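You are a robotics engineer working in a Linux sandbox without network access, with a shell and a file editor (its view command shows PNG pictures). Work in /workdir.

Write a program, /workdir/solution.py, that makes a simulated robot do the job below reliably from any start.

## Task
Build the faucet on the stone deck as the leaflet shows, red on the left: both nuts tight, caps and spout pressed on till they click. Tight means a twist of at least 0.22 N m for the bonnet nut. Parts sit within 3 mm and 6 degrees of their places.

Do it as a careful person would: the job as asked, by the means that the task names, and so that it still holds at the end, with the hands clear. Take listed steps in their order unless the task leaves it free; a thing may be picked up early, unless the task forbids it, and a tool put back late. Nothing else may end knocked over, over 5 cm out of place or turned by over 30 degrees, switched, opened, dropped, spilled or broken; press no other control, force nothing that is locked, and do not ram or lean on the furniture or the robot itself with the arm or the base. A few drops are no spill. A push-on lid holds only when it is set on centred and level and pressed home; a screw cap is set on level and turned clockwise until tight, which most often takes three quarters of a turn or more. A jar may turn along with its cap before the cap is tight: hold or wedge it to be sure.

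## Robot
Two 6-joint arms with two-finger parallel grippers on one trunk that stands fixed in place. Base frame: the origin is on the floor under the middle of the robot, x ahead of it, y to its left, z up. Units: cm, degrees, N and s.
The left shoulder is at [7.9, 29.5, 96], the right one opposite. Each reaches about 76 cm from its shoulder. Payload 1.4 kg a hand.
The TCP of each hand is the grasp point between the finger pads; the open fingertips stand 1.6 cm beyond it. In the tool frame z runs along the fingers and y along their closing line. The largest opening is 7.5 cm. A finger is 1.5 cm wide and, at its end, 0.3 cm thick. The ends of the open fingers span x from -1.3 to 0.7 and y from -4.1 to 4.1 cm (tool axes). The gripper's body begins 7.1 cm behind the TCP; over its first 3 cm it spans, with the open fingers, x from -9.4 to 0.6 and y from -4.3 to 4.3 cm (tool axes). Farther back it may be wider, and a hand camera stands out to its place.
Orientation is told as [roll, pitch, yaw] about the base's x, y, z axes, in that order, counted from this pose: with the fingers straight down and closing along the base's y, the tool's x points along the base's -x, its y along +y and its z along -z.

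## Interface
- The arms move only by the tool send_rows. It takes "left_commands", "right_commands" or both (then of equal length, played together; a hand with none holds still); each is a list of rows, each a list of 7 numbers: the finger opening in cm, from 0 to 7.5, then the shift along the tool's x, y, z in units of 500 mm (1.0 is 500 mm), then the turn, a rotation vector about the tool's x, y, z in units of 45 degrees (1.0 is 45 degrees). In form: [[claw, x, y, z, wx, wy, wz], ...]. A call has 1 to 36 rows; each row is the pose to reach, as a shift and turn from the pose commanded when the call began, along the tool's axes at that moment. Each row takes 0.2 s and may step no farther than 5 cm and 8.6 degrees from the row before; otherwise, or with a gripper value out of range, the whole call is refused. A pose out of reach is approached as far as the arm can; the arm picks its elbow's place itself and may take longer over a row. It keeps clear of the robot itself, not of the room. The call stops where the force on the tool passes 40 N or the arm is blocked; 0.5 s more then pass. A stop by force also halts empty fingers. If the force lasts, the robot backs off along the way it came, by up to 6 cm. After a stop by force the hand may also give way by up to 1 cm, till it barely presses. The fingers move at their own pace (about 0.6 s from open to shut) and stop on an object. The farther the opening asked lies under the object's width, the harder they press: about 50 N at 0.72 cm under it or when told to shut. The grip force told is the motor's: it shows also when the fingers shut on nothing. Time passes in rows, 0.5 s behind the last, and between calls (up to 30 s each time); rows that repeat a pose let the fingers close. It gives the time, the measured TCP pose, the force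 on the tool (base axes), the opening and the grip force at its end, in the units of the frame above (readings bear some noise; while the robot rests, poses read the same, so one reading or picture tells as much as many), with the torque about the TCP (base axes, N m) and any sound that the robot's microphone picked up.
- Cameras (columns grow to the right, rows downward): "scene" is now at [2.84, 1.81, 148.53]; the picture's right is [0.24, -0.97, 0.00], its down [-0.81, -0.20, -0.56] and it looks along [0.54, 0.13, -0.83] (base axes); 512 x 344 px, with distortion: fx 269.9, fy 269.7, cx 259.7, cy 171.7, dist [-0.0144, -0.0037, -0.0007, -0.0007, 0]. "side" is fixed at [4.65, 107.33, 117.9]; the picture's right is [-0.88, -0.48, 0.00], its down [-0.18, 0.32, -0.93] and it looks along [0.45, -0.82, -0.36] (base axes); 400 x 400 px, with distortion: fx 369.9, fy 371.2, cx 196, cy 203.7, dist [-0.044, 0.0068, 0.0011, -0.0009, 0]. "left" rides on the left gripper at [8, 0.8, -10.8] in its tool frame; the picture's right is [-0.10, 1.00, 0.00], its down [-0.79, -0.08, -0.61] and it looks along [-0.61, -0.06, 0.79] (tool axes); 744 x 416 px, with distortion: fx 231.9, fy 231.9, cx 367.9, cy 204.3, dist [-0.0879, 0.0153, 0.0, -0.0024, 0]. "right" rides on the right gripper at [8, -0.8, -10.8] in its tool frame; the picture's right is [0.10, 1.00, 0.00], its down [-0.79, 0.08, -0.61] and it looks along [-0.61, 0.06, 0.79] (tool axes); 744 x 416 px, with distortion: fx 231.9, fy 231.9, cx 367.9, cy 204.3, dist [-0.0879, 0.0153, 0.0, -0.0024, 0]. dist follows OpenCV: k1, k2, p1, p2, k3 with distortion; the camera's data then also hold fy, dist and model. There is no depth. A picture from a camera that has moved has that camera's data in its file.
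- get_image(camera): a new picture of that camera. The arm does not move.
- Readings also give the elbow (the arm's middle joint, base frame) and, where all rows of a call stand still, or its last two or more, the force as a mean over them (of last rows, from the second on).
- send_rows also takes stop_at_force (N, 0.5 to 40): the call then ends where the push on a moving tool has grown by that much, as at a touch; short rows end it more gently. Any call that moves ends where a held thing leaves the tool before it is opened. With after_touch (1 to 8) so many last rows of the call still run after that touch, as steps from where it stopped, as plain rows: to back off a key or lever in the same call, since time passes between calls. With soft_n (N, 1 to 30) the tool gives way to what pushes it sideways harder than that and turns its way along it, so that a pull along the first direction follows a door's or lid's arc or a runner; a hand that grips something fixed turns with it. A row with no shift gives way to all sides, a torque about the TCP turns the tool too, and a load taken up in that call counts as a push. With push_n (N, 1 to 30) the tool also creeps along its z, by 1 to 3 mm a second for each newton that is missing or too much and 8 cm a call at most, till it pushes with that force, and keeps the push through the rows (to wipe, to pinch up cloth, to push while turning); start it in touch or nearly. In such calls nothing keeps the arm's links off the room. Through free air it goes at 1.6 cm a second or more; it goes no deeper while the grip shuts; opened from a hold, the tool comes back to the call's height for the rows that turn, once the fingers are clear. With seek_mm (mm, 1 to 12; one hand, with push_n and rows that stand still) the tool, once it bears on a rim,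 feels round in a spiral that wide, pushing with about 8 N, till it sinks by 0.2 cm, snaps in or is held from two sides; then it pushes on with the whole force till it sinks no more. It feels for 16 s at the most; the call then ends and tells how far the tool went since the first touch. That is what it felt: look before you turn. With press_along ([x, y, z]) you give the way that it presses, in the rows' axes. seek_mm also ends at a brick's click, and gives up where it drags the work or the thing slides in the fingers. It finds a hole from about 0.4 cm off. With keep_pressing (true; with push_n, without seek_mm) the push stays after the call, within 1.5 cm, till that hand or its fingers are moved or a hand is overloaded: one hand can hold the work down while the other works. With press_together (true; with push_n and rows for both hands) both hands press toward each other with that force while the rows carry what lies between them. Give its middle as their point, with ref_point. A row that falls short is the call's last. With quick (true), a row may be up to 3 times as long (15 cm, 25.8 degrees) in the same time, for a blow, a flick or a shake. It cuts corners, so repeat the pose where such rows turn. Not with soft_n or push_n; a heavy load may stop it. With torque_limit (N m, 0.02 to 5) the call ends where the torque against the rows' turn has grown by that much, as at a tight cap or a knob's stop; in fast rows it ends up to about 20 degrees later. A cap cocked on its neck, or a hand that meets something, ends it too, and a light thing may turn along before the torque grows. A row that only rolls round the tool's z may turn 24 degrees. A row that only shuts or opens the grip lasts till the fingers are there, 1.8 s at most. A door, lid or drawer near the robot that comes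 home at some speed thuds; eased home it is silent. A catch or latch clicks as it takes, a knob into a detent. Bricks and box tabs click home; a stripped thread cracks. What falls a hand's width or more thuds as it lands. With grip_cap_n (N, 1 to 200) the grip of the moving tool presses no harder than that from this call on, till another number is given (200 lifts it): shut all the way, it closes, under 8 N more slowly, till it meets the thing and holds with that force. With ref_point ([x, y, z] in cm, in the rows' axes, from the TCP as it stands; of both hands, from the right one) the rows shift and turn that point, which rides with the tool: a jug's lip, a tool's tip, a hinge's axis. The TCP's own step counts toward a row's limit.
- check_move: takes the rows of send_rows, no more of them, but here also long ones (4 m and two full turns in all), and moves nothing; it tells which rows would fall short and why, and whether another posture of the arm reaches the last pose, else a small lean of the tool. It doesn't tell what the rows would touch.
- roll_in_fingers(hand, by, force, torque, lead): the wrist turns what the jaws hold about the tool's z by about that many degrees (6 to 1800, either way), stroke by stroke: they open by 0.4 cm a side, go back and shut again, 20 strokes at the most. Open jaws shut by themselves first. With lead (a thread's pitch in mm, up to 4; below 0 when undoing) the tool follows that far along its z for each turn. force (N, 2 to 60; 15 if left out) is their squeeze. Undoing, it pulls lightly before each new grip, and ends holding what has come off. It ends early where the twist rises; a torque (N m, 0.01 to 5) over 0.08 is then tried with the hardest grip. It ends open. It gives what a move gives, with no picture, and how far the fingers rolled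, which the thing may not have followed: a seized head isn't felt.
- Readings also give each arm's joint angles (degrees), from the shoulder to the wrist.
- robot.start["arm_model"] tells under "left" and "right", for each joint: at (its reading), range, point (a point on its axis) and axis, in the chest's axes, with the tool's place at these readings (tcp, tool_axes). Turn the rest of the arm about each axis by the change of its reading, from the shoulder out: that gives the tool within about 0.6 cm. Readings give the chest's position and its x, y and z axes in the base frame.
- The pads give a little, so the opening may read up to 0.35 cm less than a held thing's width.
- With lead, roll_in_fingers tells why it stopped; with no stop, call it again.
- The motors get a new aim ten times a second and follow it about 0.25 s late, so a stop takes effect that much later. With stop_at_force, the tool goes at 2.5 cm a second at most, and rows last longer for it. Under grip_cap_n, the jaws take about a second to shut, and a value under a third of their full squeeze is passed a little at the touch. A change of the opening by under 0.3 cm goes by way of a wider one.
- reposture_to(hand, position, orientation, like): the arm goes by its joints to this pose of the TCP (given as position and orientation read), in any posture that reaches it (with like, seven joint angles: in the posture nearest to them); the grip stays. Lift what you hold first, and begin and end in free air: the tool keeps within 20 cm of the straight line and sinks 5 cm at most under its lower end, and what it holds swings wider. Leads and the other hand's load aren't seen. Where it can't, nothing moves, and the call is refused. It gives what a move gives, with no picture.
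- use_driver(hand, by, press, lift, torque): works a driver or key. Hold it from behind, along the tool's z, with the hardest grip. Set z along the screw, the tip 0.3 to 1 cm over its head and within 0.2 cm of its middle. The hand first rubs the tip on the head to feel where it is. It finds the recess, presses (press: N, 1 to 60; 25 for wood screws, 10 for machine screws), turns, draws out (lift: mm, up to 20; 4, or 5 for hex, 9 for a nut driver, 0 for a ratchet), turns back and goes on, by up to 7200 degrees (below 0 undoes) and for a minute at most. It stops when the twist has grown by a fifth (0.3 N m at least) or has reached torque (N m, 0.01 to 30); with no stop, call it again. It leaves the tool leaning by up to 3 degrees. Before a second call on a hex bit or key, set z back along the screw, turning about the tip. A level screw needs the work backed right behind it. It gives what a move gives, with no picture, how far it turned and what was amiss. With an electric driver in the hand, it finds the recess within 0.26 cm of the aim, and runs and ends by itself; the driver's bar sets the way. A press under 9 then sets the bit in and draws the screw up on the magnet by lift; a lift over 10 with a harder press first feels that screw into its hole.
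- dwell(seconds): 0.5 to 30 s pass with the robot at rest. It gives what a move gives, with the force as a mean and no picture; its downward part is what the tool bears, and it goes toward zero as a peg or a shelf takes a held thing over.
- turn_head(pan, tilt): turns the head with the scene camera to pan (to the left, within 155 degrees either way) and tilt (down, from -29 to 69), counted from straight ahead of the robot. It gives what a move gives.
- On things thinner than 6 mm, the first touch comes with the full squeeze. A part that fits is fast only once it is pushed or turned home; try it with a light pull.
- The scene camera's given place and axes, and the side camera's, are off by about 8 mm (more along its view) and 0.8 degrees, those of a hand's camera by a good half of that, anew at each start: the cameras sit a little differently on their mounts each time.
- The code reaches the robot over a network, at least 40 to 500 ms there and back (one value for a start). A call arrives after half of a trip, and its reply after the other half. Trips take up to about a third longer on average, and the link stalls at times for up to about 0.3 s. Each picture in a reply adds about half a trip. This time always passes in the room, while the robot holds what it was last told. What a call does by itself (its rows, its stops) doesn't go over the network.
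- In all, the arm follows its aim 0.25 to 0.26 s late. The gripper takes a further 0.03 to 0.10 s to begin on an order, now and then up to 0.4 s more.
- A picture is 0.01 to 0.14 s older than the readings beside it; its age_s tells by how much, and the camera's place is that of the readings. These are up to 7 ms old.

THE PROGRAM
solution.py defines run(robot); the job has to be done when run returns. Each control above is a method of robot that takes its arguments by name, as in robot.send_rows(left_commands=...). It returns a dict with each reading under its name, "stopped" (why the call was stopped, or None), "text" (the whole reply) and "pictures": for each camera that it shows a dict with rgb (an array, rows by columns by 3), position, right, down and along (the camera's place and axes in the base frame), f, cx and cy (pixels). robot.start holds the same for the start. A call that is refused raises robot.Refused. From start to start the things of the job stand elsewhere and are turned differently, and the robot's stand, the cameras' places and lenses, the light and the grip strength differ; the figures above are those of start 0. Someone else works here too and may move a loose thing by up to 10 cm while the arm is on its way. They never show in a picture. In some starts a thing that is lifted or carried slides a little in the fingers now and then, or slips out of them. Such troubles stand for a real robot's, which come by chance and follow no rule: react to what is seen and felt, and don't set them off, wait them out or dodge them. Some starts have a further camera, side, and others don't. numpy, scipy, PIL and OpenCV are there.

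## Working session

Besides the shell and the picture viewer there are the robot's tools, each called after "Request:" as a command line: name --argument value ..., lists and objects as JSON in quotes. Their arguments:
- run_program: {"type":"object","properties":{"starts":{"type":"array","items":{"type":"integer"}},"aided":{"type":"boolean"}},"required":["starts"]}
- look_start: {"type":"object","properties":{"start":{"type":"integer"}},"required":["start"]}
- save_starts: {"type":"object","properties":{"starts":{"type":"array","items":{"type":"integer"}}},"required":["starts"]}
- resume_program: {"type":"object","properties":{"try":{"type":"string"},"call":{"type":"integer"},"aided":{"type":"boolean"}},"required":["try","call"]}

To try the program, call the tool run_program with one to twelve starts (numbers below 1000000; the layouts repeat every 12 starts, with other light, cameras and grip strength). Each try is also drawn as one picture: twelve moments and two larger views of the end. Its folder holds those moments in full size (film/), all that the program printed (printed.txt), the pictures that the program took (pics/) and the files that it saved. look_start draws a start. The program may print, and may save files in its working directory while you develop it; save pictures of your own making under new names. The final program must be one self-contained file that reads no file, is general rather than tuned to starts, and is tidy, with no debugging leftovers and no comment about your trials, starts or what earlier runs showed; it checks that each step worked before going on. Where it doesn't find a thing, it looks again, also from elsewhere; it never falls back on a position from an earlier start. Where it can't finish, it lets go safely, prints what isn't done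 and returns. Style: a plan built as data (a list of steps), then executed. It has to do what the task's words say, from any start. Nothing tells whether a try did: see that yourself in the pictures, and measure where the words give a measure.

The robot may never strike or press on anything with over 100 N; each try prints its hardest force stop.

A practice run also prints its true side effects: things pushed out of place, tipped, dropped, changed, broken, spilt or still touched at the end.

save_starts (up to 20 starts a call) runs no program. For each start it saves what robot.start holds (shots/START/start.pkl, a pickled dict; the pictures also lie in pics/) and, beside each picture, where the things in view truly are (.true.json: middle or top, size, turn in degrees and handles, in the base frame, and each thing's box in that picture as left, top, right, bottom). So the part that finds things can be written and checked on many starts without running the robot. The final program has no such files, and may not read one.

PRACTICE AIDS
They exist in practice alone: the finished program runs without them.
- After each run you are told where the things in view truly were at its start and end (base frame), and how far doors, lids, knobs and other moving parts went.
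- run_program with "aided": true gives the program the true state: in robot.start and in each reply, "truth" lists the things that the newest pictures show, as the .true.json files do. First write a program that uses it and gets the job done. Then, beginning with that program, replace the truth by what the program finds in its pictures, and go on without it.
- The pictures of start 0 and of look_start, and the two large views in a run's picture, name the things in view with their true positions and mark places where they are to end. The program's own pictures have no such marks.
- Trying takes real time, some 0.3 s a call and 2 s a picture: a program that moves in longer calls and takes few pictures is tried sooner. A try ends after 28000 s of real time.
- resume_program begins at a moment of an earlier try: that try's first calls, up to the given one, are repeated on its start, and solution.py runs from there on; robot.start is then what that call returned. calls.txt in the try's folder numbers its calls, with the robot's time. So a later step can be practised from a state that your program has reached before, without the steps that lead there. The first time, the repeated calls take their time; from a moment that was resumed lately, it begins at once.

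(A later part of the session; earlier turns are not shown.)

View /workdir/v/scenes0.png

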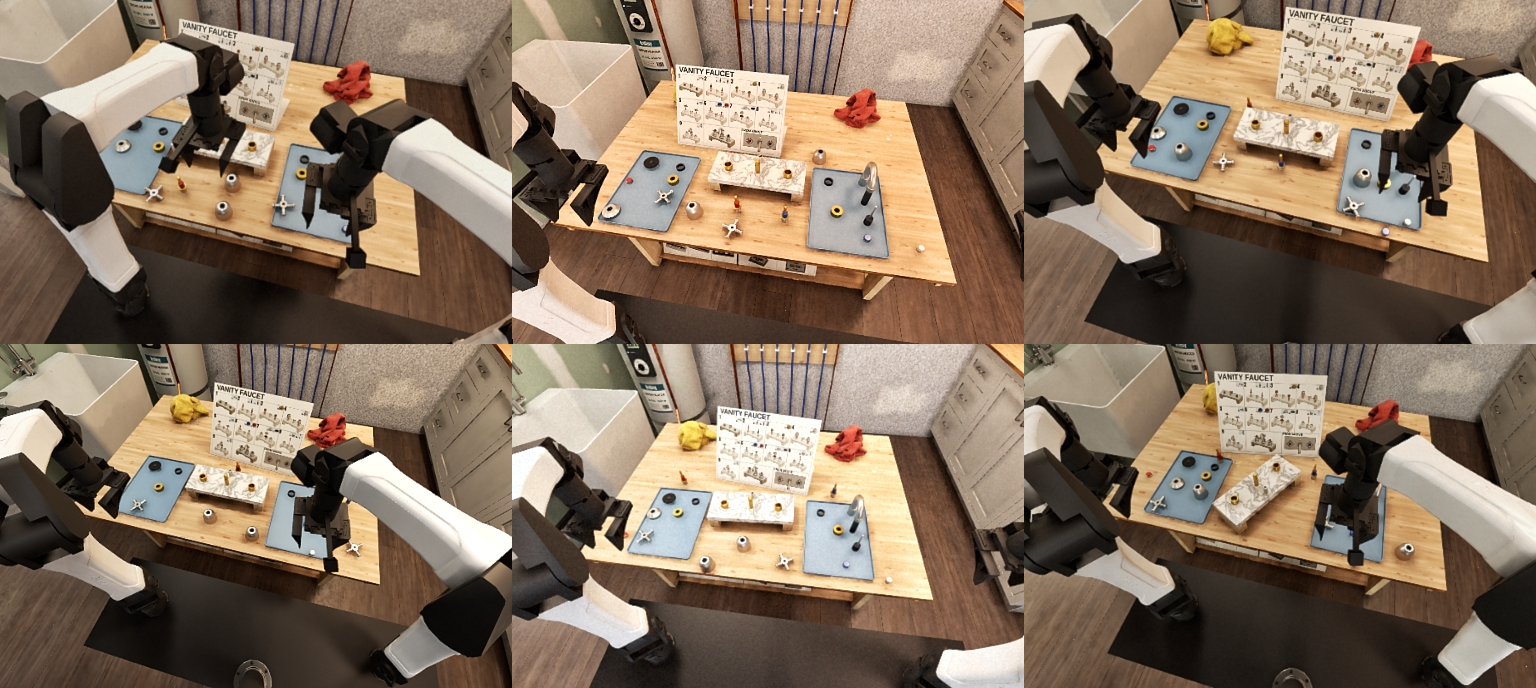

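View /workdir/v/scenes1.png

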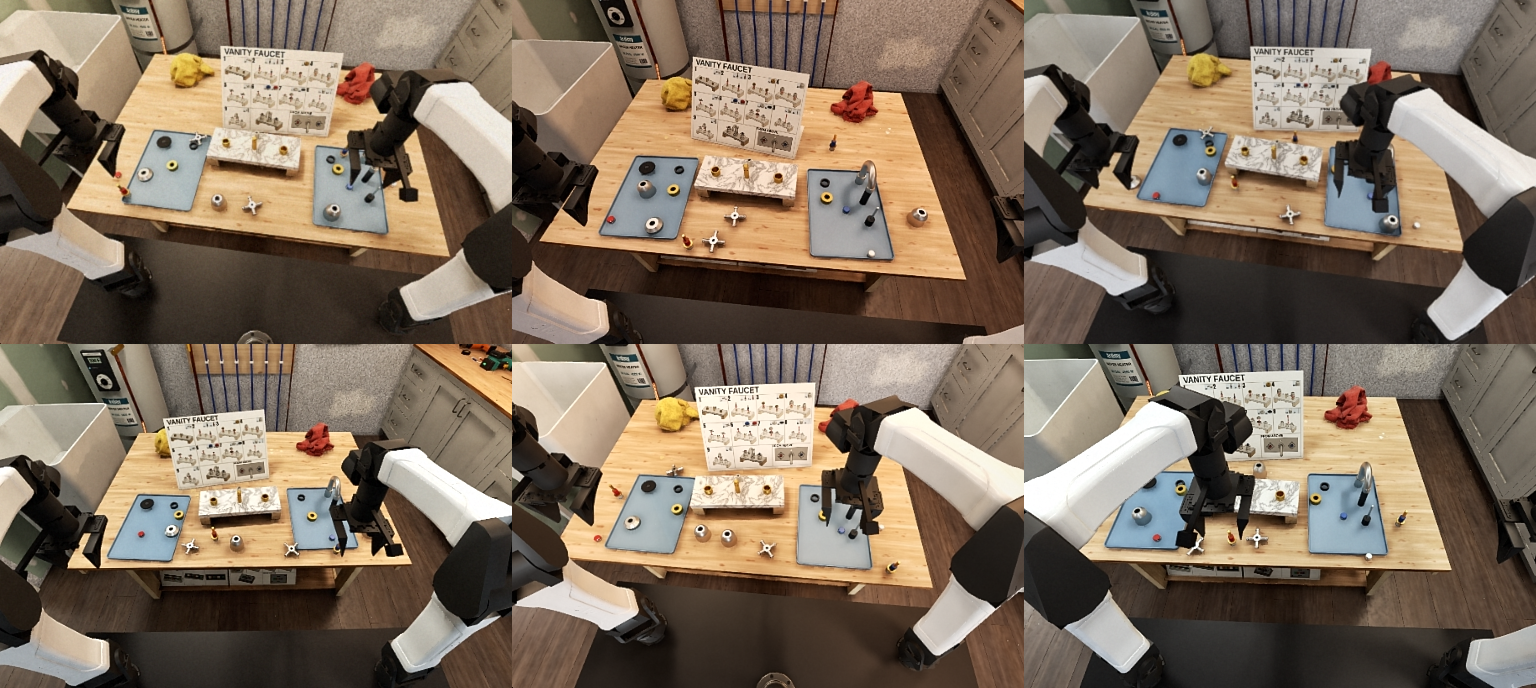

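View /workdir/v/side0.png

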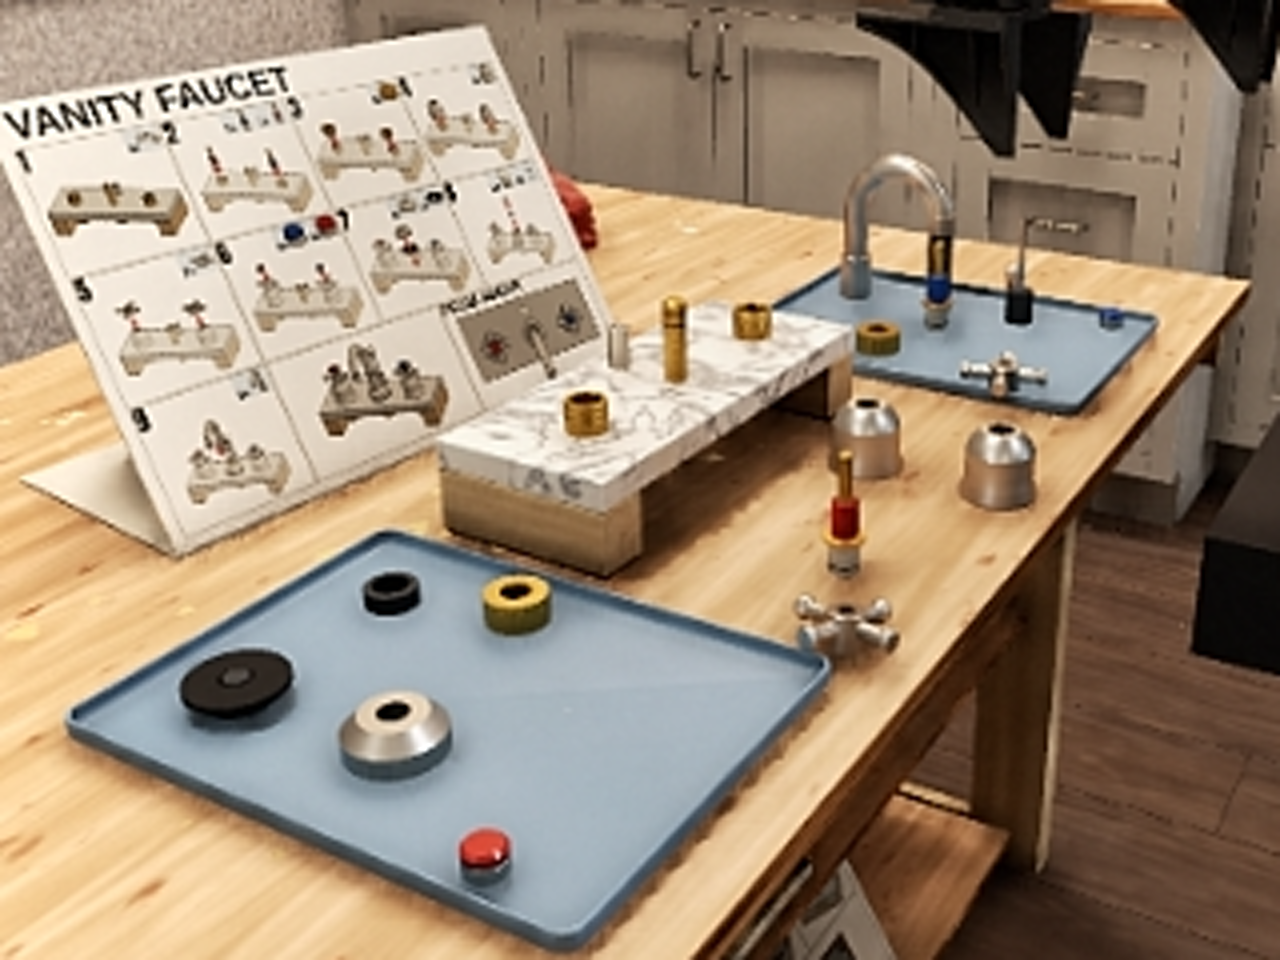

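Request:
look_start --start 1

```text
time: 0.0
left_position: [24.89, 46.93, 101.73]
left_orientation: [0.3, 0.3, 0.6]
left_ft_force: [0.7, 0.2, -0.6]
left_ft_torque: [0.01, 0.01, 0.02]
left_finger_gap: 7.51
left_gripper_force: 0.0
left_joint angles: [-35.9, 4.0, 0.0, 92.0, 84.0, 90.4, -35.2]
left_elbow: [9.1, 32.21, 122.31]
right_position: [26.68, -44.79, 102.39]
right_orientation: [-0.4, 0.4, -0.6]
right_ft_force: [1.1, 0.0, 0.3]
right_ft_torque: [0.01, 0.01, 0.04]
right_finger_gap: 7.51
right_gripper_force: 0.0
right_joint angles: [-30.3, 5.1, 0.0, 89.3, 85.7, 90.5, -29.7]
right_elbow: [9.7, -32.2, 122.3]
chest position: [-0.02, -0.0, 95.99]
chest axes: [[1.0, -0.0004, 0.0], [0.0004, 1.0, 0.0], [0.0, 0.0, 1.0]]
head pan, tilt: [8.8, 49.9]
pictures: runs/002_start1/pics/000_scene.png, runs/002_start1/pics/000_right.png, runs/002_start1/pics/000_left.png, runs/002_start1/pics/000_side.png
```

Request:
look_start --start 5

```text
time: 0.0
left_position: [21.59, 50.76, 99.6]
left_orientation: [0.4, 0.2, 0.5]
left_ft_force: [1.2, 1.1, 0.6]
left_ft_torque: [0.01, -0.01, 0.0]
left_finger_gap: 7.5
left_gripper_force: 0.0
left_joint angles: [-45.9, 3.5, 0.0, 97.4, 79.0, 90.5, -45.3]
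left_elbow: [8.51, 32.61, 122.4]
right_position: [27.0, -4.12, 99.67]
right_orientation: [0.4, 0.0, 0.5]
right_ft_force: [-0.7, -0.7, -0.5]
right_ft_torque: [0.01, 0.03, 0.05]
right_finger_gap: 7.5
right_gripper_force: 0.1
right_joint angles: [45.5, 20.3, 0.0, 76.8, 82.7, 89.8, 44.9]
right_elbow: [13.78, -22.09, 120.8]
chest position: [-0.0, -0.0, 95.99]
chest axes: [[1.0, -0.0004, 0.0], [0.0004, 1.0, 0.0], [0.0, 0.0, 1.0]]
head pan, tilt: [13.4, 58.8]
pictures: runs/003_start5/pics/000_scene.png, runs/003_start5/pics/000_right.png, runs/003_start5/pics/000_left.png, runs/003_start5/pics/000_side.png
```

View /workdir/runs/002_start1/pics/000_scene.png

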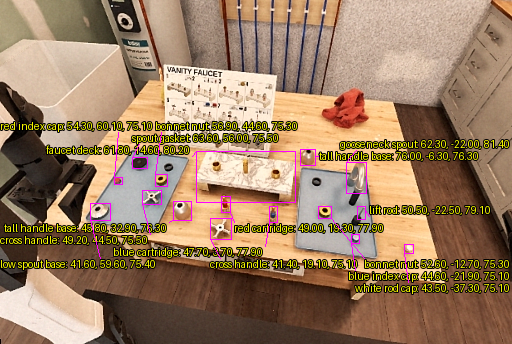

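View /workdir/runs/003_start5/pics/000_side.png

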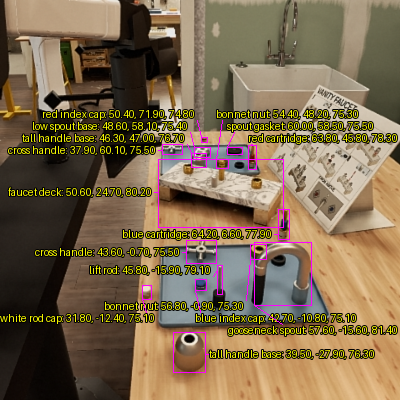

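```bash
mkdir -p /workdir/dev; cd /workdir; cat > dev/base.py <<'EOF'
import numpy as np, cv2, math, pickle, time
from scipy.spatial.transform import Rotation as Rot

R0 = np.diag([-1.0, 1.0, -1.0])
def rpy_to_R(o): return Rot.from_euler('xyz', o, degrees=True).as_matrix() @ R0
def R_to_rpy(R): return Rot.from_matrix(R @ R0).as_euler('xyz', degrees=True)

def camR(p): return np.array([p['right'], p['down'], p['along']], float).T
def camK(p): return np.array([[p['f'],0,p['cx']],[0,p.get('fy',p['f']),p['cy']],[0,0,1.0]])
def project(p, X):
    X=np.atleast_2d(np.asarray(X,float))
    Xc=(X-np.array(p['position']))@camR(p)
    return cv2.projectPoints(Xc,np.zeros(3),np.zeros(3),camK(p),np.array(p['dist'],float))[0].reshape(-1,2)
def rays(p, uv):
    uv=np.atleast_2d(np.asarray(uv,float))
    n=cv2.undistortPointsIter(uv.reshape(-1,1,2),camK(p),np.array(p['dist'],float),None,None,(3,50,1e-9)).reshape(-1,2)
    return np.c_[n,np.ones(len(n))]@camR(p).T
def on_plane(p, uv, z):
    d=rays(p,uv); o=np.array(p['position'])
    return o+d*((z-o[2])/d[:,2])[:,None]

class Arm:
    def __init__(s, robot, side):
        s.robot=robot; s.side=side; s.take(robot.start)
        s.cp=s.p.copy(); s.cR=s.R.copy(); s.claw=min(7.5,s.gap)
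    def take(s, r):
        s.last=r
        s.p=np.array(r[s.side+'_position'],float); s.R=rpy_to_R(r[s.side+'_orientation'])
        s.F=np.array(r[s.side+'_ft_force']); s.T=np.array(r[s.side+'_ft_torque']); s.gap=r[s.side+'_finger_gap']
        s.q=np.array(r[s.side+'_joint angles'])
    def rows(s, p, R, claw, step=4.0, turn=8.0):
        d=s.cR.T@(np.asarray(p,float)-s.cp); w=Rot.from_matrix(s.cR.T@R).as_rotvec(degrees=True)
        n=max(1,math.ceil(np.linalg.norm(d)/step),math.ceil(np.linalg.norm(w)/turn))
        return [[claw,*(d*k/n/50),*(w*k/n/45)] for k in range(1,n+1)]
    def go(s, p, R=None, claw=None, step=4.0, hold=0, **kw):
        R=s.cR if R is None else R
        s.claw=s.claw if claw is None else claw
        rows=s.rows(p,R,s.claw,step)
        rows+= [rows[-1]]*hold
        r=s.robot.send_rows(**{s.side+'_commands':[[float(v) for v in x] for x in rows]},**kw)
        s.take(r); s.cp=np.array(p,float); s.cR=R
        return r
    def look(s):
        r=s.robot.get_image(camera=s.side)
        return r
EOF
python3 -c "
import sys; sys.path.insert(0,'dev')
from base import *
d=pickle.load(open('shots/1/start.pkl','rb'))
p=d['pictures']['scene']
print(on_plane(p,[[165,148],[272,158]],74))
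print(project(p,[[61.8,14.6,80.2]]))
im=cv2.imread('shots/1/pics/000_scene.png')
cv2.imwrite('v/a.png',cv2.resize(im[50:270,70:430],None,fx=4,fy=4,interpolation=cv2.INTER_CUBIC))
"
```

```text
[[73.00255391 50.48852513 74.        ]
 [74.13040562  7.37992153 74.        ]]
[[247.30565727 169.26651013]]
```

View /workdir/v/a.png

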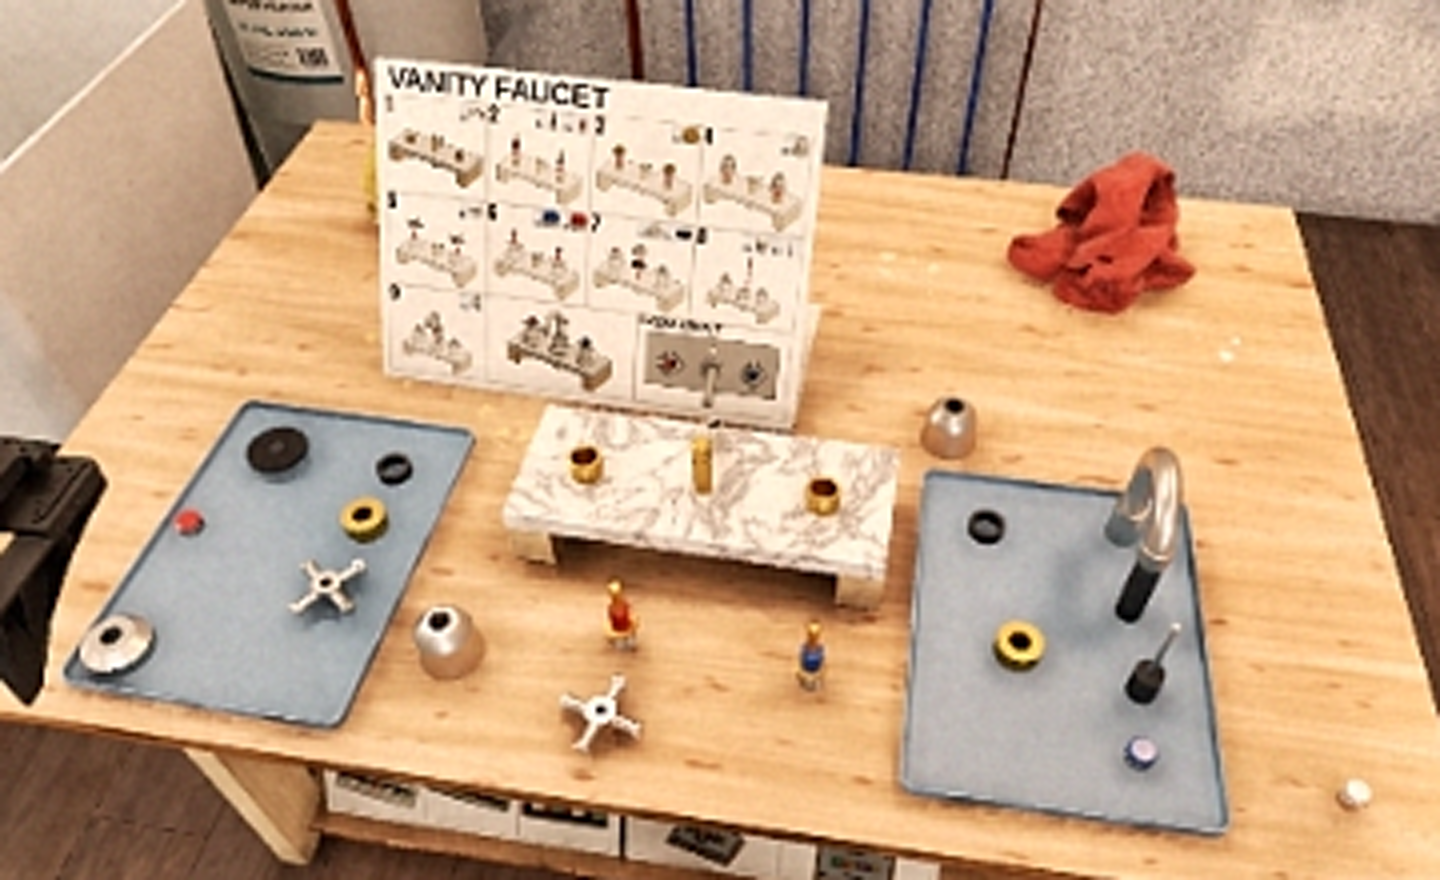

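```bash
cd /workdir; python3 -c "
import sys; sys.path.insert(0,'dev')
from base import *
d=pickle.load(open('shots/1/start.pkl','rb'))
p=d['pictures']['scene']
for z in (90,95,100,105): print(on_plane(p,[[164,65],[276.5,75.5]],z))
"
cat dev/base.py > solution.py; cat >> solution.py <<'EOF'

def run(robot):
    print({k:(v if k not in('pictures','text','arm_model') else '...') for k,v in robot.start.items()})
    L=Arm(robot,'left')
    t0=time.time()
    r=L.go([45,40,104],rpy_to_R([0,-40,0]))
    print(r['text']); print(list(r.keys())); print(list(r['pictures'].keys()), time.time()-t0)
    for z,x in ((94,72),(86,67.5)):
        for y in (44,34,24,14) if z>90 else (14,24,34,44):
            if z<90 and y<30: zz=91;xx=69
            else: zz=z;xx=x
            r=L.go([xx,y,zz],rpy_to_R([0,-40,0]))
            print(L.cp,L.p,R_to_rpy(L.R),L.F,r['stopped'],r['time'])
            r=L.look()
    print(r['text']); print(list(r.keys()))
    r=L.go([55,30,104],rpy_to_R([0,0,0]))
    for y in (25,15,5):
        L.go([61,y,92]); print(L.cp,L.p,R_to_rpy(L.R),L.F); L.look()
EOF
```

```text
[[107.89893242  60.37659535  90.        ]
 [106.68684317  10.07892965  90.        ]]
[[99.13156472 55.40548688 95.        ]
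 [98.02145168  9.33949421 95.        ]]
[[ 90.36419703  50.4343784  100.        ]
 [ 89.3560602    8.60005877 100.        ]]
[[ 81.59682933  45.46326992 105.        ]
 [ 80.69066872   7.86062333 105.        ]]
```

```bash
cd /workdir; cat dev/base.py > solution.py; cat >> solution.py <<'EOF'

def run(robot):
    print({k:(v if k not in('pictures','text','arm_model') else '...') for k,v in robot.start.items()})
    L=Arm(robot,'left')
    t0=time.time()
    r=L.go([50,40,104],rpy_to_R([0,-45,0]))
    print(r['text']); print(list(r.keys())); print(list(r['pictures'].keys()), time.time()-t0)
    for x,y,z,pt in [(77,42,97,-50),(77,30,97,-50),(77,18,97,-50),(75,18,91,-38),(75,30,91,-38),(75,42,91,-38),(72,42,86,-30),(72,32,87,-30),(72,20,90,-25)]:
        r=L.go([x,y,z],rpy_to_R([0,pt,0]))
        print(L.cp,L.p,R_to_rpy(L.R),L.F,r['stopped'],r['time'])
        r=L.look()
    print(r['text']); print(list(r.keys()))
    r=L.go([60,25,100],rpy_to_R([0,0,0]))
    for y in (25,15,5):
        L.go([60,y,91]); print(L.cp,L.p,R_to_rpy(L.R),L.F); L.look()
    print(time.time()-t0)
EOF
```

```text
(no output)
```

Request:
run_program --starts '[1]' --aided true

```text
start 1: the program ran to its end; ended at 20 s after 26 calls; force stops 0; side effects: none; picture: runs/004_start1/film.png
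truly, at the start (base frame, cm): faucet deck middle [61.8, 14.6, 80.2], turned -91.0 degrees; red cartridge middle [49.0, 19.3, 77.9], turned -17.0 degrees; tall handle base middle [45.8, 32.9, 76.3], turned -19.0 degrees; cross handle middle [49.2, 44.5, 75.5], turned -125.0 degrees; blue cartridge middle [47.7, 3.7, 77.9], turned -67.0 degrees; tall handle base middle [76.0, -6.3, 76.3], turned 151.0 degrees; cross handle middle [41.4, 19.1, 75.1], turned -104.0 degrees; spout gasket middle [63.6, 56.0, 75.5], turned -91.0 degrees; low spout base middle [41.6, 59.6, 75.4], turned 157.0 degrees; lift rod middle [50.5, -22.5, 79.1], turned -90.0 degrees; bonnet nut middle [56.9, 44.6, 75.3], turned -91.0 degrees; red index cap middle [54.3, 60.1, 75.1], turned 142.0 degrees; bonnet nut middle [52.6, -12.7, 75.3], turned -31.0 degrees; blue index cap middle [44.6, -21.9, 75.1], turned 35.0 degrees; gooseneck spout middle [62.3, -22.0, 81.4], turned -90.0 degrees; white rod cap middle [43.5, -37.3, 75.1], turned -94.0 degrees
truly, at the end (base frame, cm): faucet deck middle [61.8, 14.6, 80.2], turned -91.0 degrees; red cartridge middle [49.0, 19.3, 77.9], turned -17.0 degrees; tall handle base middle [45.8, 32.9, 76.3], turned -19.0 degrees; cross handle middle [49.2, 44.5, 75.5], turned -125.0 degrees; blue cartridge middle [47.7, 3.7, 77.9], turned -67.0 degrees; tall handle base middle [76.0, -6.3, 76.3], turned 151.0 degrees; cross handle middle [41.4, 19.1, 75.1], turned -104.0 degrees; spout gasket middle [63.6, 56.0, 75.5], turned -91.0 degrees; low spout base middle [41.6, 59.6, 75.4], turned 157.0 degrees; lift rod middle [50.5, -22.5, 79.1], turned -90.0 degrees; bonnet nut middle [56.9, 44.6, 75.3], turned -91.0 degrees; red index cap middle [54.3, 60.1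, 75.1], turned 142.0 degrees; bonnet nut middle [52.6, -12.7, 75.3], turned -31.0 degrees; blue index cap middle [44.6, -21.9, 75.1], turned 35.0 degrees; gooseneck spout middle [62.3, -22.0, 81.4], turned -90.0 degrees; white rod cap middle [43.5, -37.3, 75.1], turned -94.0 degrees
t_top_z': [74.3, 88.4]}, {'name': 'white rod cap', 'centre': [43.5, -37.3, 75.1], 'size': [1.8, 1.8, 2.2], 'yaw': -94.0, 'tilt': 0, 'foot_top_z': [74.0, 76.2]}], 'pictures': '...', 'arm_model': '...'}
time: 2.2
left_position: [49.68, 39.97, 103.8]
left_orientation: [0.8, -43.9, -0.8]
left_ft_force: [-0.9, -0.8, 0.8]
left_ft_torque: [0.04, 0.1, -0.02]
left_finger_gap: 7.51
left_gripper_force: 0.1
left_joint angles: [-15.6, 9.9, 0.0, 88.8, 38.5, 79.5, -12.0]
left_elbow: [12.3, 31.78, 121.99]
right_position: [26.68, -44.8, 102.39]
right_orientation: [-0.4, 0.4, -0.6]
right_ft_force: [1.0, -0.7, 0.9]
right_ft_torque: [-0.04, -0.01, -0.02]
right_finger_gap: 7.51
right_gripper_force: 0.1
right_joint angles: [-30.3, 5.1, 0.0, 89.4, 85.8, 90.5, -29.7]
right_elbow: [9.7, -32.2, 122.3]
left joints allow a turn about the tool's z of: [110.0, -130.0]
chest position: [-0.02, -0.0, 95.99]
chest axes: [[1.0, 0.0, 0.0], [0.0, 1.0, 0.0], [0.0, 0.0, 1.0]]
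head pan, tilt: [8.8, 49.9]
['stopped', 'text', 'time', 'left_position', 'left_orientation', 'left_ft_force', 'left_ft_torque', 'left_finger_gap', 'left_gripper_force', 'left_joint angles', 'left_elbow', 'right_position', 'right_orientation', 'right_ft_force', 'right_ft_torque', 'right_finger_gap', 'right_gripper_force', 'right_joint angles', 'right_elbow', "left joints allow a turn about the tool's z of", 'chest position', 'chest axes', 'head pan, tilt', 'truth', 'pictures']
[] 1.8329312801361084
[77. 42. 97.] [ 68.9   41.62 100.01] [  1.2 -50.8  -1.5] [-3.9  0.5 -0.1] None 4.0
[77. 30. 97.] [67.72 28.99 98.21] [-9.93923338e-17 -4.65000000e+01 -1.60000000e+00] [13.1 -1.3  3.4] None 5.7
[77. 18. 97.] [67.98 17.11 98.81] [  0.3 -48.2  -1. ] [-2.5  0.6  0.9] None 7.4
[75. 18. 91.] [67.62 17.22 97.9 ] [  0.4 -46.5  -0.7] [-4.7  0.5  1. ] None 8.5
[75. 30. 91.] [66.79 29.29 96.24] [  0.4 -42.7   1.2] [12.3  0.5  2.3] None 10.0
[75. 42. 91.] [67.66 41.6  97.75] [  0.9 -46.6   0.9] [-9.2 -0.9 -2.8] None 11.4
[72. 42. 86.] [64.77 41.24 91.5 ] [ -1.2 -36.1   1.1] [11.1  1.8  1. ] None 12.9
[72. 32. 87.] [64.48 31.19 92.29] [ -0.4 -35.5  -1.3] [13.2 -0.1  2. ] None 14.4
[72. 20. 90.] [65.17 23.99 95.45] [ -0.7 -36.1  -0.6] [-4.3  0.9  0.1] None 15.9
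taken
['stopped', 'text', 'taken', 'truth', 'pictures']
[60. 25. 91.] [62.81 24.79 93.38] [  0.1 -28.8  -0.3] [-1.5 -0.5 -1.2]
[60. 15. 91.] [63.09 23.72 93.61] [ -0.1 -29.8  -0.8] [ 1.1  1.  -2.4]
[60.  5. 91.] [63.34 21.48 94.03] [ -0.4 -31.5  -0.7] [-2.7  0.3  1.1]
33.83553886413574
```

```bash
cd /workdir; ls runs/004_start1 runs/004_start1/*; cat runs/004_start1/calls.txt | head -40; head -c 1500 runs/004_start1/printed.txt
```

```text
runs/004_start1/calls.txt
runs/004_start1/film.png
runs/004_start1/printed.txt
runs/004_start1/solution.py

runs/004_start1:
calls.txt
film
film.png
pics
printed.txt
solution.py

runs/004_start1/film:
00_0s.png
01_0s.png
02_6s.png
03_6s.png
04_6s.png
05_11s.png
06_11s.png
07_17s.png
08_17s.png
09_17s.png
10_20s.png
11_20s.png

runs/004_start1/pics:
000_left.json
000_left.png
000_right.json
000_right.png
000_scene.json
000_scene.png
000_side.json
000_side.png
003_left.json
003_left.png
006_left.json
006_left.png
008_left.json
008_left.png
010_left.json
010_left.png
012_left.json
012_left.png
015_left.json
015_left.png
017_left.json
017_left.png
019_left.json
019_left.png
021_left.json
021_left.png
025_left.json
025_left.png
027_left.json
027_left.png
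029_left.json
029_left.png
1 2.2 s send_rows
2 4.0 s send_rows
3 4.2 s get_image
4 5.7 s send_rows
5 5.8 s get_image
6 7.4 s send_rows
7 7.5 s get_image
8 8.5 s send_rows
9 8.6 s get_image
10 10.0 s send_rows
11 10.1 s get_image
12 11.4 s send_rows
13 11.6 s get_image
14 12.9 s send_rows
15 13.1 s get_image
16 14.4 s send_rows
17 14.5 s get_image
18 15.9 s send_rows
19 16.0 s get_image
20 16.9 s send_rows
21 17.8 s send_rows
22 17.9 s get_image
23 18.8 s send_rows
24 19.0 s get_image
25 19.9 s send_rows
26 20.0 s get_image
{'stopped': None, 'text': '...', 'time': 0.0, 'left_position': [24.89, 46.93, 101.73], 'left_orientation': [0.3, 0.3, 0.6], 'left_ft_force': [0.7, 0.2, -0.6], 'left_ft_torque': [0.01, 0.01, 0.02], 'left_finger_gap': 7.51, 'left_gripper_force': 0.0, 'left_joint angles': [-35.9, 4.0, 0.0, 92.0, 84.0, 90.4, -35.2], 'left_elbow': [9.1, 32.21, 122.31], 'right_position': [26.68, -44.79, 102.39], 'right_orientation': [-0.4, 0.4, -0.6], 'right_ft_force': [1.1, 0.0, 0.3], 'right_ft_torque': [0.01, 0.01, 0.04], 'right_finger_gap': 7.51, 'right_gripper_force': 0.0, 'right_joint angles': [-30.3, 5.1, 0.0, 89.3, 85.7, 90.5, -29.7], 'right_elbow': [9.7, -32.2, 122.3], 'chest position': [-0.02, -0.0, 95.99], 'chest axes': [[1.0, -0.0004, 0.0], [0.0004, 1.0, 0.0], [0.0, 0.0, 1.0]], 'head pan, tilt': [8.8, 49.9], 'truth': [{'name': 'faucet deck', 'centre': [61.8, 14.6, 80.2], 'size': [32.0, 13.0, 12.4], 'yaw': -91.0, 'tilt': 0, 'foot_top_z': [74.0, 86.4]}, {'name': 'red cartridge', 'centre': [49.0, 19.3, 77.9], 'size': [2.6, 2.6, 7.8], 'yaw': -17.0, 'tilt': 0, 'foot_top_z': [74.0, 81.8]}, {'name': 'tall handle base', 'centre': [45.8, 32.9, 76.3], 'size': [5.4, 5.4, 4.7], 'yaw': -19.0, 'tilt': 0, 'foot_top_z': [74.0, 78.7]}, {'name': 'cross handle', 'centre': [49.2, 44.5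, 75.5], 'size': [6.8, 6.8, 2.2], 'yaw': -125.0, 'tilt': 0, 'foot_top_z': [74.4, 76.6]}, {'name': 'blue cartridge', 'centre': [47.7, 3.7, 77.9], 'size': [2.6, 2.6, 7.8], 'yaw': -67.0, 'tilt': 0, 'foot_top_z': [74.0, 81.8]}, {'n
```

View /workdir/runs/004_start1/film.png

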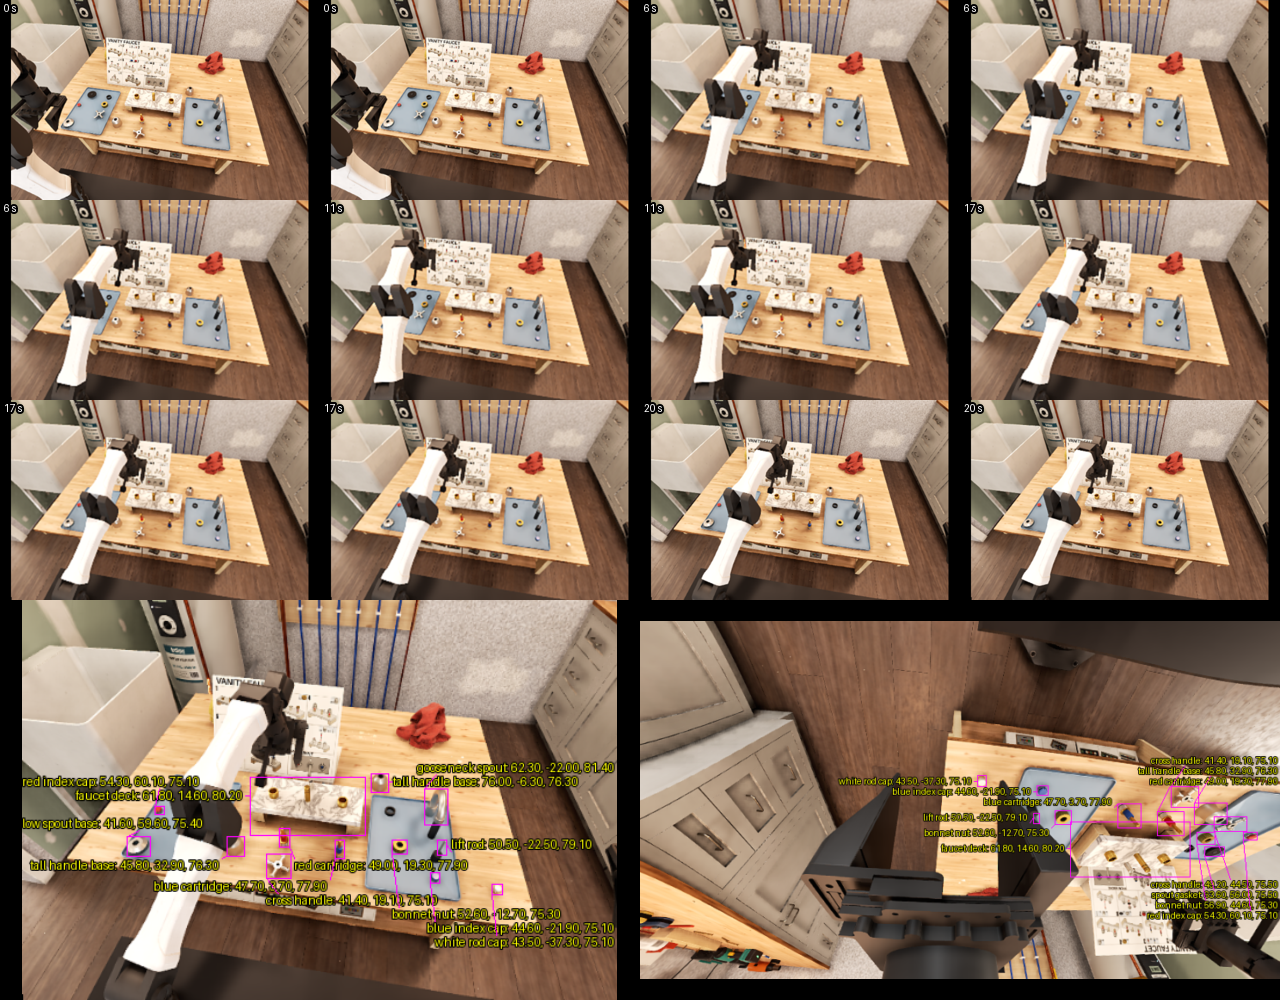

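```bash
cd /workdir; python3 -c "
import cv2
im=cv2.imread('runs/004_start1/pics/012_left.png')[::-1,::-1]
cv2.imwrite('v/a.png',cv2.resize(im,None,fx=2,fy=2,interpolation=cv2.INTER_CUBIC))
"
```

```text
(no output)
```

View /workdir/v/a.png

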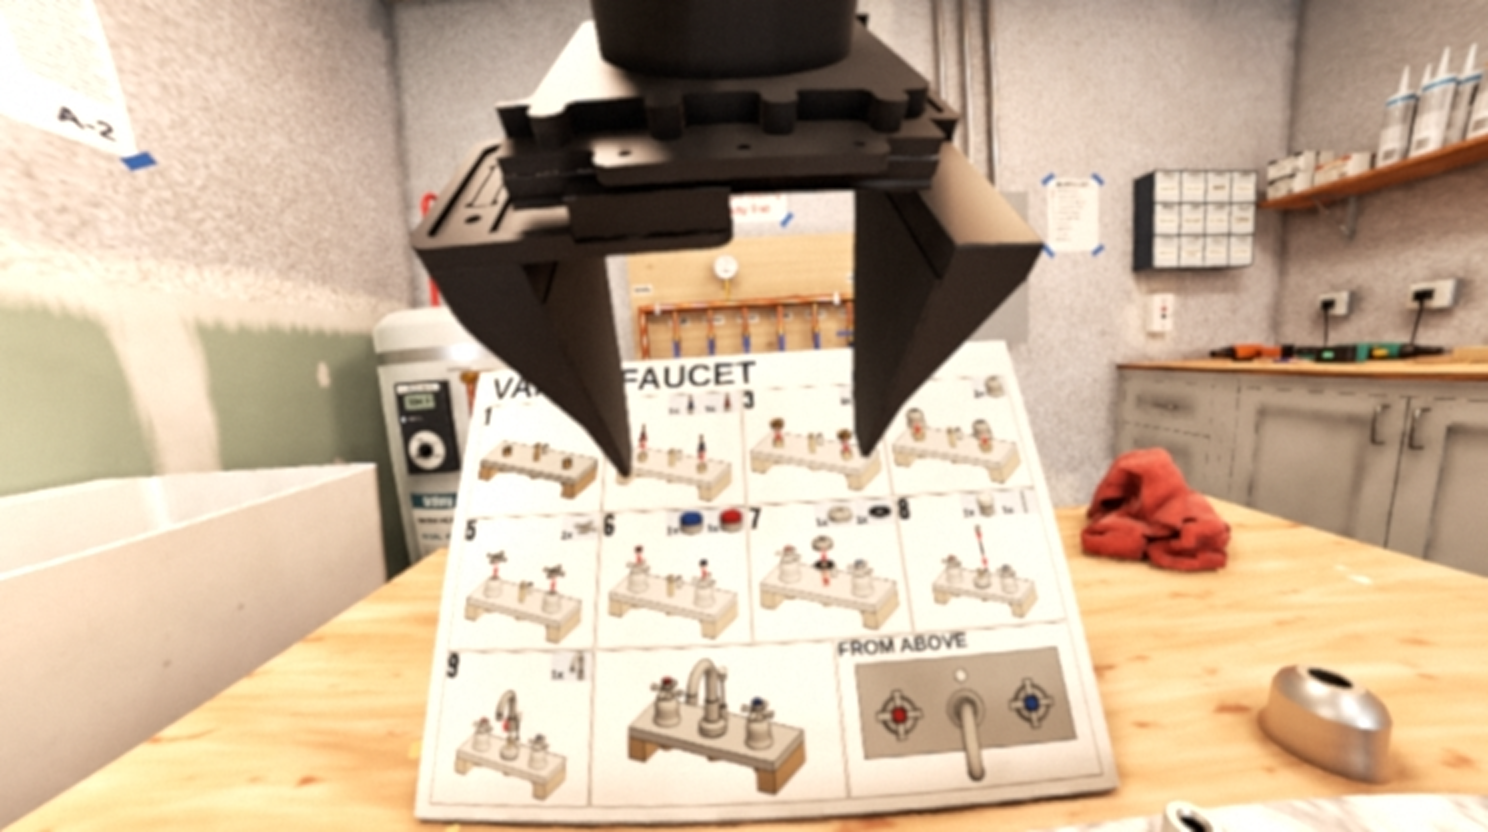

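```bash
cd /workdir
python3 -c "
import sys; sys.path.insert(0,'dev')
from base import *
np.set_printoptions(precision=3,suppress=True)
for s in (0,1,5,9):
  d=pickle.load(open(f'shots/{s}/start.pkl','rb'))
  for side in ('left','right'):
    m=d['arm_model'][side]; P=np.array(m['point']); A=np.array(m['axis']); T=np.array(m['tool_axes']).T; tcp=np.array(m['tcp'])
    M=np.c_[A[5],-A[6]]; t=np.linalg.lstsq(M,P[6]-P[5],rcond=None)[0]; C=P[5]+t[0]*A[5]
    up=P[3]-P[1]; fo=P[4]-P[3]; dd=C-P[4]
    u=P[1]-P[0]; u[2]=0; r0=np.linalg.norm(u); u/=r0
    ang=lambda v: np.degrees(np.arctan2(v@u,v[2]))
    print(s,side,m['at'],'r0',round(r0,2),np.linalg.norm(up).round(2),np.linalg.norm(fo).round(2),np.linalg.norm(dd).round(2),(tcp-C)@T,np.array([ang(up)-m['at'][1],ang(fo)-ang(up)-m['at'][3],(ang(dd)-ang(fo))%360-m['at'][4]]),P[0],d['chest position'])
"
```

```text
0 left [15.29, 12.19, 0.0, 87.22, 80.11, 90.37, 14.69] r0 2.0 26.4 25.22 7.4 [ 4.397  0.005 16.624] [  0.008 -13.784  13.813] [ 6.   30.   -4.09] [-0.0, -0.0, 96.0]
0 right [42.38, 13.76, 0.0, 85.29, 80.64, 90.38, 41.78] r0 2.0 26.4 25.23 7.39 [ 4.396  0.007 16.633] [ -0.016 -13.741  13.769] [  6.   -30.    -4.09] [-0.0, -0.0, 96.0]
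1 left [-35.88, 3.97, 0.0, 92.02, 84.03, 90.44, -35.25] r0 2.0 26.4 25.22 7.4 [ 4.399  0.004 16.624] [ -0.004 -13.733  13.737] [ 6.   30.   -4.09] [-0.02, -0.0, 95.99]
1 right [-30.29, 5.08, 0.0, 89.35, 85.75, 90.51, -29.73] r0 2.0 26.4 25.22 7.4 [ 4.405  0.    16.625] [  0.003 -13.744  13.703] [  6.   -30.    -4.09] [-0.02, -0.0, 95.99]
5 left [-45.88, 3.47, 0.0, 97.42, 78.97, 90.49, -45.34] r0 1.99 26.4 25.22 7.4 [ 4.399 -0.002 16.631] [  0.016 -13.77   13.739] [ 6.   30.   -4.09] [-0.0, -0.0, 95.99]
5 right [45.48, 20.27, 0.0, 76.76, 82.68, 89.76, 44.93] r0 2.0 26.4 25.23 7.4 [ 4.407 -0.008 16.637] [ -0.01  -13.758  13.761] [  6.   -30.    -4.09] [-0.0, -0.0, 95.99]
9 left [-23.88, 5.28, 0.0, 96.05, 79.19, 90.45, -23.4] r0 2.0 26.4 25.23 7.4 [ 4.391  0.    16.626] [ -0.006 -13.754  13.805] [ 6.   30.   -4.09] [-0.02, -0.01, 95.99]
9 right [10.01, 5.08, 0.0, 95.68, 78.75, 89.61, 9.61] r0 2.0 26.4 25.23 7.4 [ 4.405  0.    16.625] [ -0.004 -13.756  13.742] [  6.   -30.    -4.09] [-0.02, -0.01, 95.99]
```

```bash
cd /workdir; cat >> dev/base.py <<'EOF'

SGN={'left':-1.0,'right':1.0}
def ik(side,p,R):
    """joint angles (6) in the readings' convention, and distance margin to full stretch"""
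    p=np.asarray(p,float); R=np.asarray(R,float); s=SGN[side]
    x,z=R[...,:,0],R[...,:,2]
    C=p-4.4*x-16.63*z-np.array([6.0,-30*s,96.0])
    az=np.arctan2(C[...,1],C[...,0]); r=np.hypot(C[...,0],C[...,1])
    u=np.stack([np.cos(az),np.sin(az),0*az],-1); n=np.stack([-np.sin(az),np.cos(az),0*az],-1)
    zu=(z*u).sum(-1); zn=(z*n).sum(-1)
    a=np.arctan2(zu,z[...,2])%(2*np.pi)
    wr=r-2-7.4*np.sin(a); wz=C[...,2]-7.4*np.cos(a)
    D=np.hypot(wr,wz); L1,L2=26.4,25.225
    bend=np.arccos(np.clip((D*D-L1*L1-L2*L2)/(2*L1*L2),-1,1))
    q2=np.arctan2(wr,wz)-np.arctan2(L2*np.sin(bend),L1+L2*np.cos(bend))
    q4=bend+np.radians(13.755); q5=a-q2-q4
    q6=np.pi/2-s*np.arcsin(np.clip(zn,-1,1))*-1
    x0=u*np.cos(a)[...,None]; x0[...,2]=-np.sin(a)
    q7=s*np.arctan2((np.cross(x0,x)*z).sum(-1),(x0*x).sum(-1))
    return np.degrees(np.stack([s*az,q2,q4,q5,q6,q7],-1)), L1+L2-D
def fk(side,q):
    s=SGN[side]; q1,q2,q4,q5,q6,q7=np.radians(q)
    az=s*q1; u=np.array([np.cos(az),np.sin(az),0]); n=np.array([-np.sin(az),np.cos(az),0]); up=np.array([0,0,1.0])
    d=lambda a: u*np.sin(a)+up*np.cos(a)
    a=q2+q4+q5
    C=np.array([6.0,-30*s,96.0])+2*u+26.4*d(q2)+25.225*d(q2+q4-np.radians(13.755))+7.4*d(a)
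    b=s*(q6-np.pi/2)
    z=d(a)*np.cos(b)+n*np.sin(b); x0=d(a+np.pi/2)
    x=x0*np.cos(s*q7)+np.cross(z,x0)*np.sin(s*q7)
    R=np.c_[x,np.cross(z,x),z]
    return C+4.4*x+16.63*z,R
def pose(psi,theta,roll=0):
    return Rot.from_euler('z',psi,degrees=True).as_matrix()@rpy_to_R([0,-theta,0])@Rot.from_euler('z',roll,degrees=True).as_matrix()
EOF
python3 -c "
import sys; sys.path.insert(0,'dev')
from base import *
np.set_printoptions(precision=2,suppress=True)
print(ik('left',[49.68, 39.97, 103.8],rpy_to_R([0.8, -43.9, -0.8])),[-15.6, 9.9, 0.0, 88.8, 38.5, 79.5, -12.0])
for s in (1,5):
  d=pickle.load(open(f'shots/{s}/start.pkl','rb'))
  for side in ('left','right'):
    q,m=ik(side,d[side+'_position'],rpy_to_R(d[side+'_orientation'])); print(q,d[side+'_joint angles'],fk(side,q)[0],R_to_rpy(fk(side,q)[1]))
"
```

```text
(array([-15.59,   9.83,  88.83,  38.46, 100.5 , -11.93]), np.float64(10.681713527817472)) [-15.6, 9.9, 0.0, 88.8, 38.5, 79.5, -12.0]
[-35.85   4.03  91.97  84.07  89.58 -35.25] [-35.9, 4.0, 0.0, 92.0, 84.0, 90.4, -35.2] [ 24.89  46.93 101.73] [0.3 0.3 0.6]
[-30.3    5.02  89.4   85.72  89.45 -29.7 ] [-30.3, 5.1, 0.0, 89.3, 85.7, 90.5, -29.7] [ 26.68 -44.79 102.39] [-0.4  0.4 -0.6]
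[-45.89   3.46  97.43  78.97  89.58 -45.39] [-45.9, 3.5, 0.0, 97.4, 79.0, 90.5, -45.3] [21.59 50.76 99.6 ] [0.4 0.2 0.5]
[45.45 20.2  76.9  82.62 90.28 44.95] [45.5, 20.3, 0.0, 76.8, 82.7, 89.8, 44.9] [27.   -4.12 99.67] [0.4 0.  0.5]
```

```bash
cd /workdir; sed -i 's/q6=np.pi\/2-s\*np.arcsin(np.clip(zn,-1,1))\*-1/q6=np.pi\/2-s*np.arcsin(np.clip(zn,-1,1))/; s/b=s\*(q6-np.pi\/2)/b=-s*(q6-np.pi\/2)/' dev/base.py
cat dev/base.py > solution.py; cat >> solution.py <<'EOF'

def run(robot):
    np.set_printoptions(precision=2,suppress=True,linewidth=200)
    L=Arm(robot,'left'); log=[]
    def go(p,R=None,**kw):
        r=L.go(p,R,**kw)
        qc=ik('left',L.cp,L.cR)[0]; qm=ik('left',L.p,L.R)[0]
        log.append((L.cp.copy(),L.cR.copy(),L.p.copy(),L.R.copy(),L.F,L.T,r['time']))
        print(L.cp,'err',L.p-L.cp,'dq',qm-qc,'F',L.F,r['time'],r['stopped'] or '')
    R=pose(-15,35)
    p=np.array([58,22,95.0])
    go(p,R); go(p,R); go(p,R,hold=5)
    for ax in range(3):
        print('axis',ax)
        for k in [1,2,3,4,5,6,5,4,3,2,1,0,-1,-2,-3,-4,-5,-6,0]:
            q=p.copy(); q[ax]+=0.25*k; go(q)
    print('big')
    for d in [(5,0,0),(-8,0,0),(0,8,0),(0,-8,0),(0,0,6),(0,0,-4)]:
        go(p+d); go(p)
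    pickle.dump(log,open('fric.pkl','wb'))
EOF
```

```text
(no output)
```

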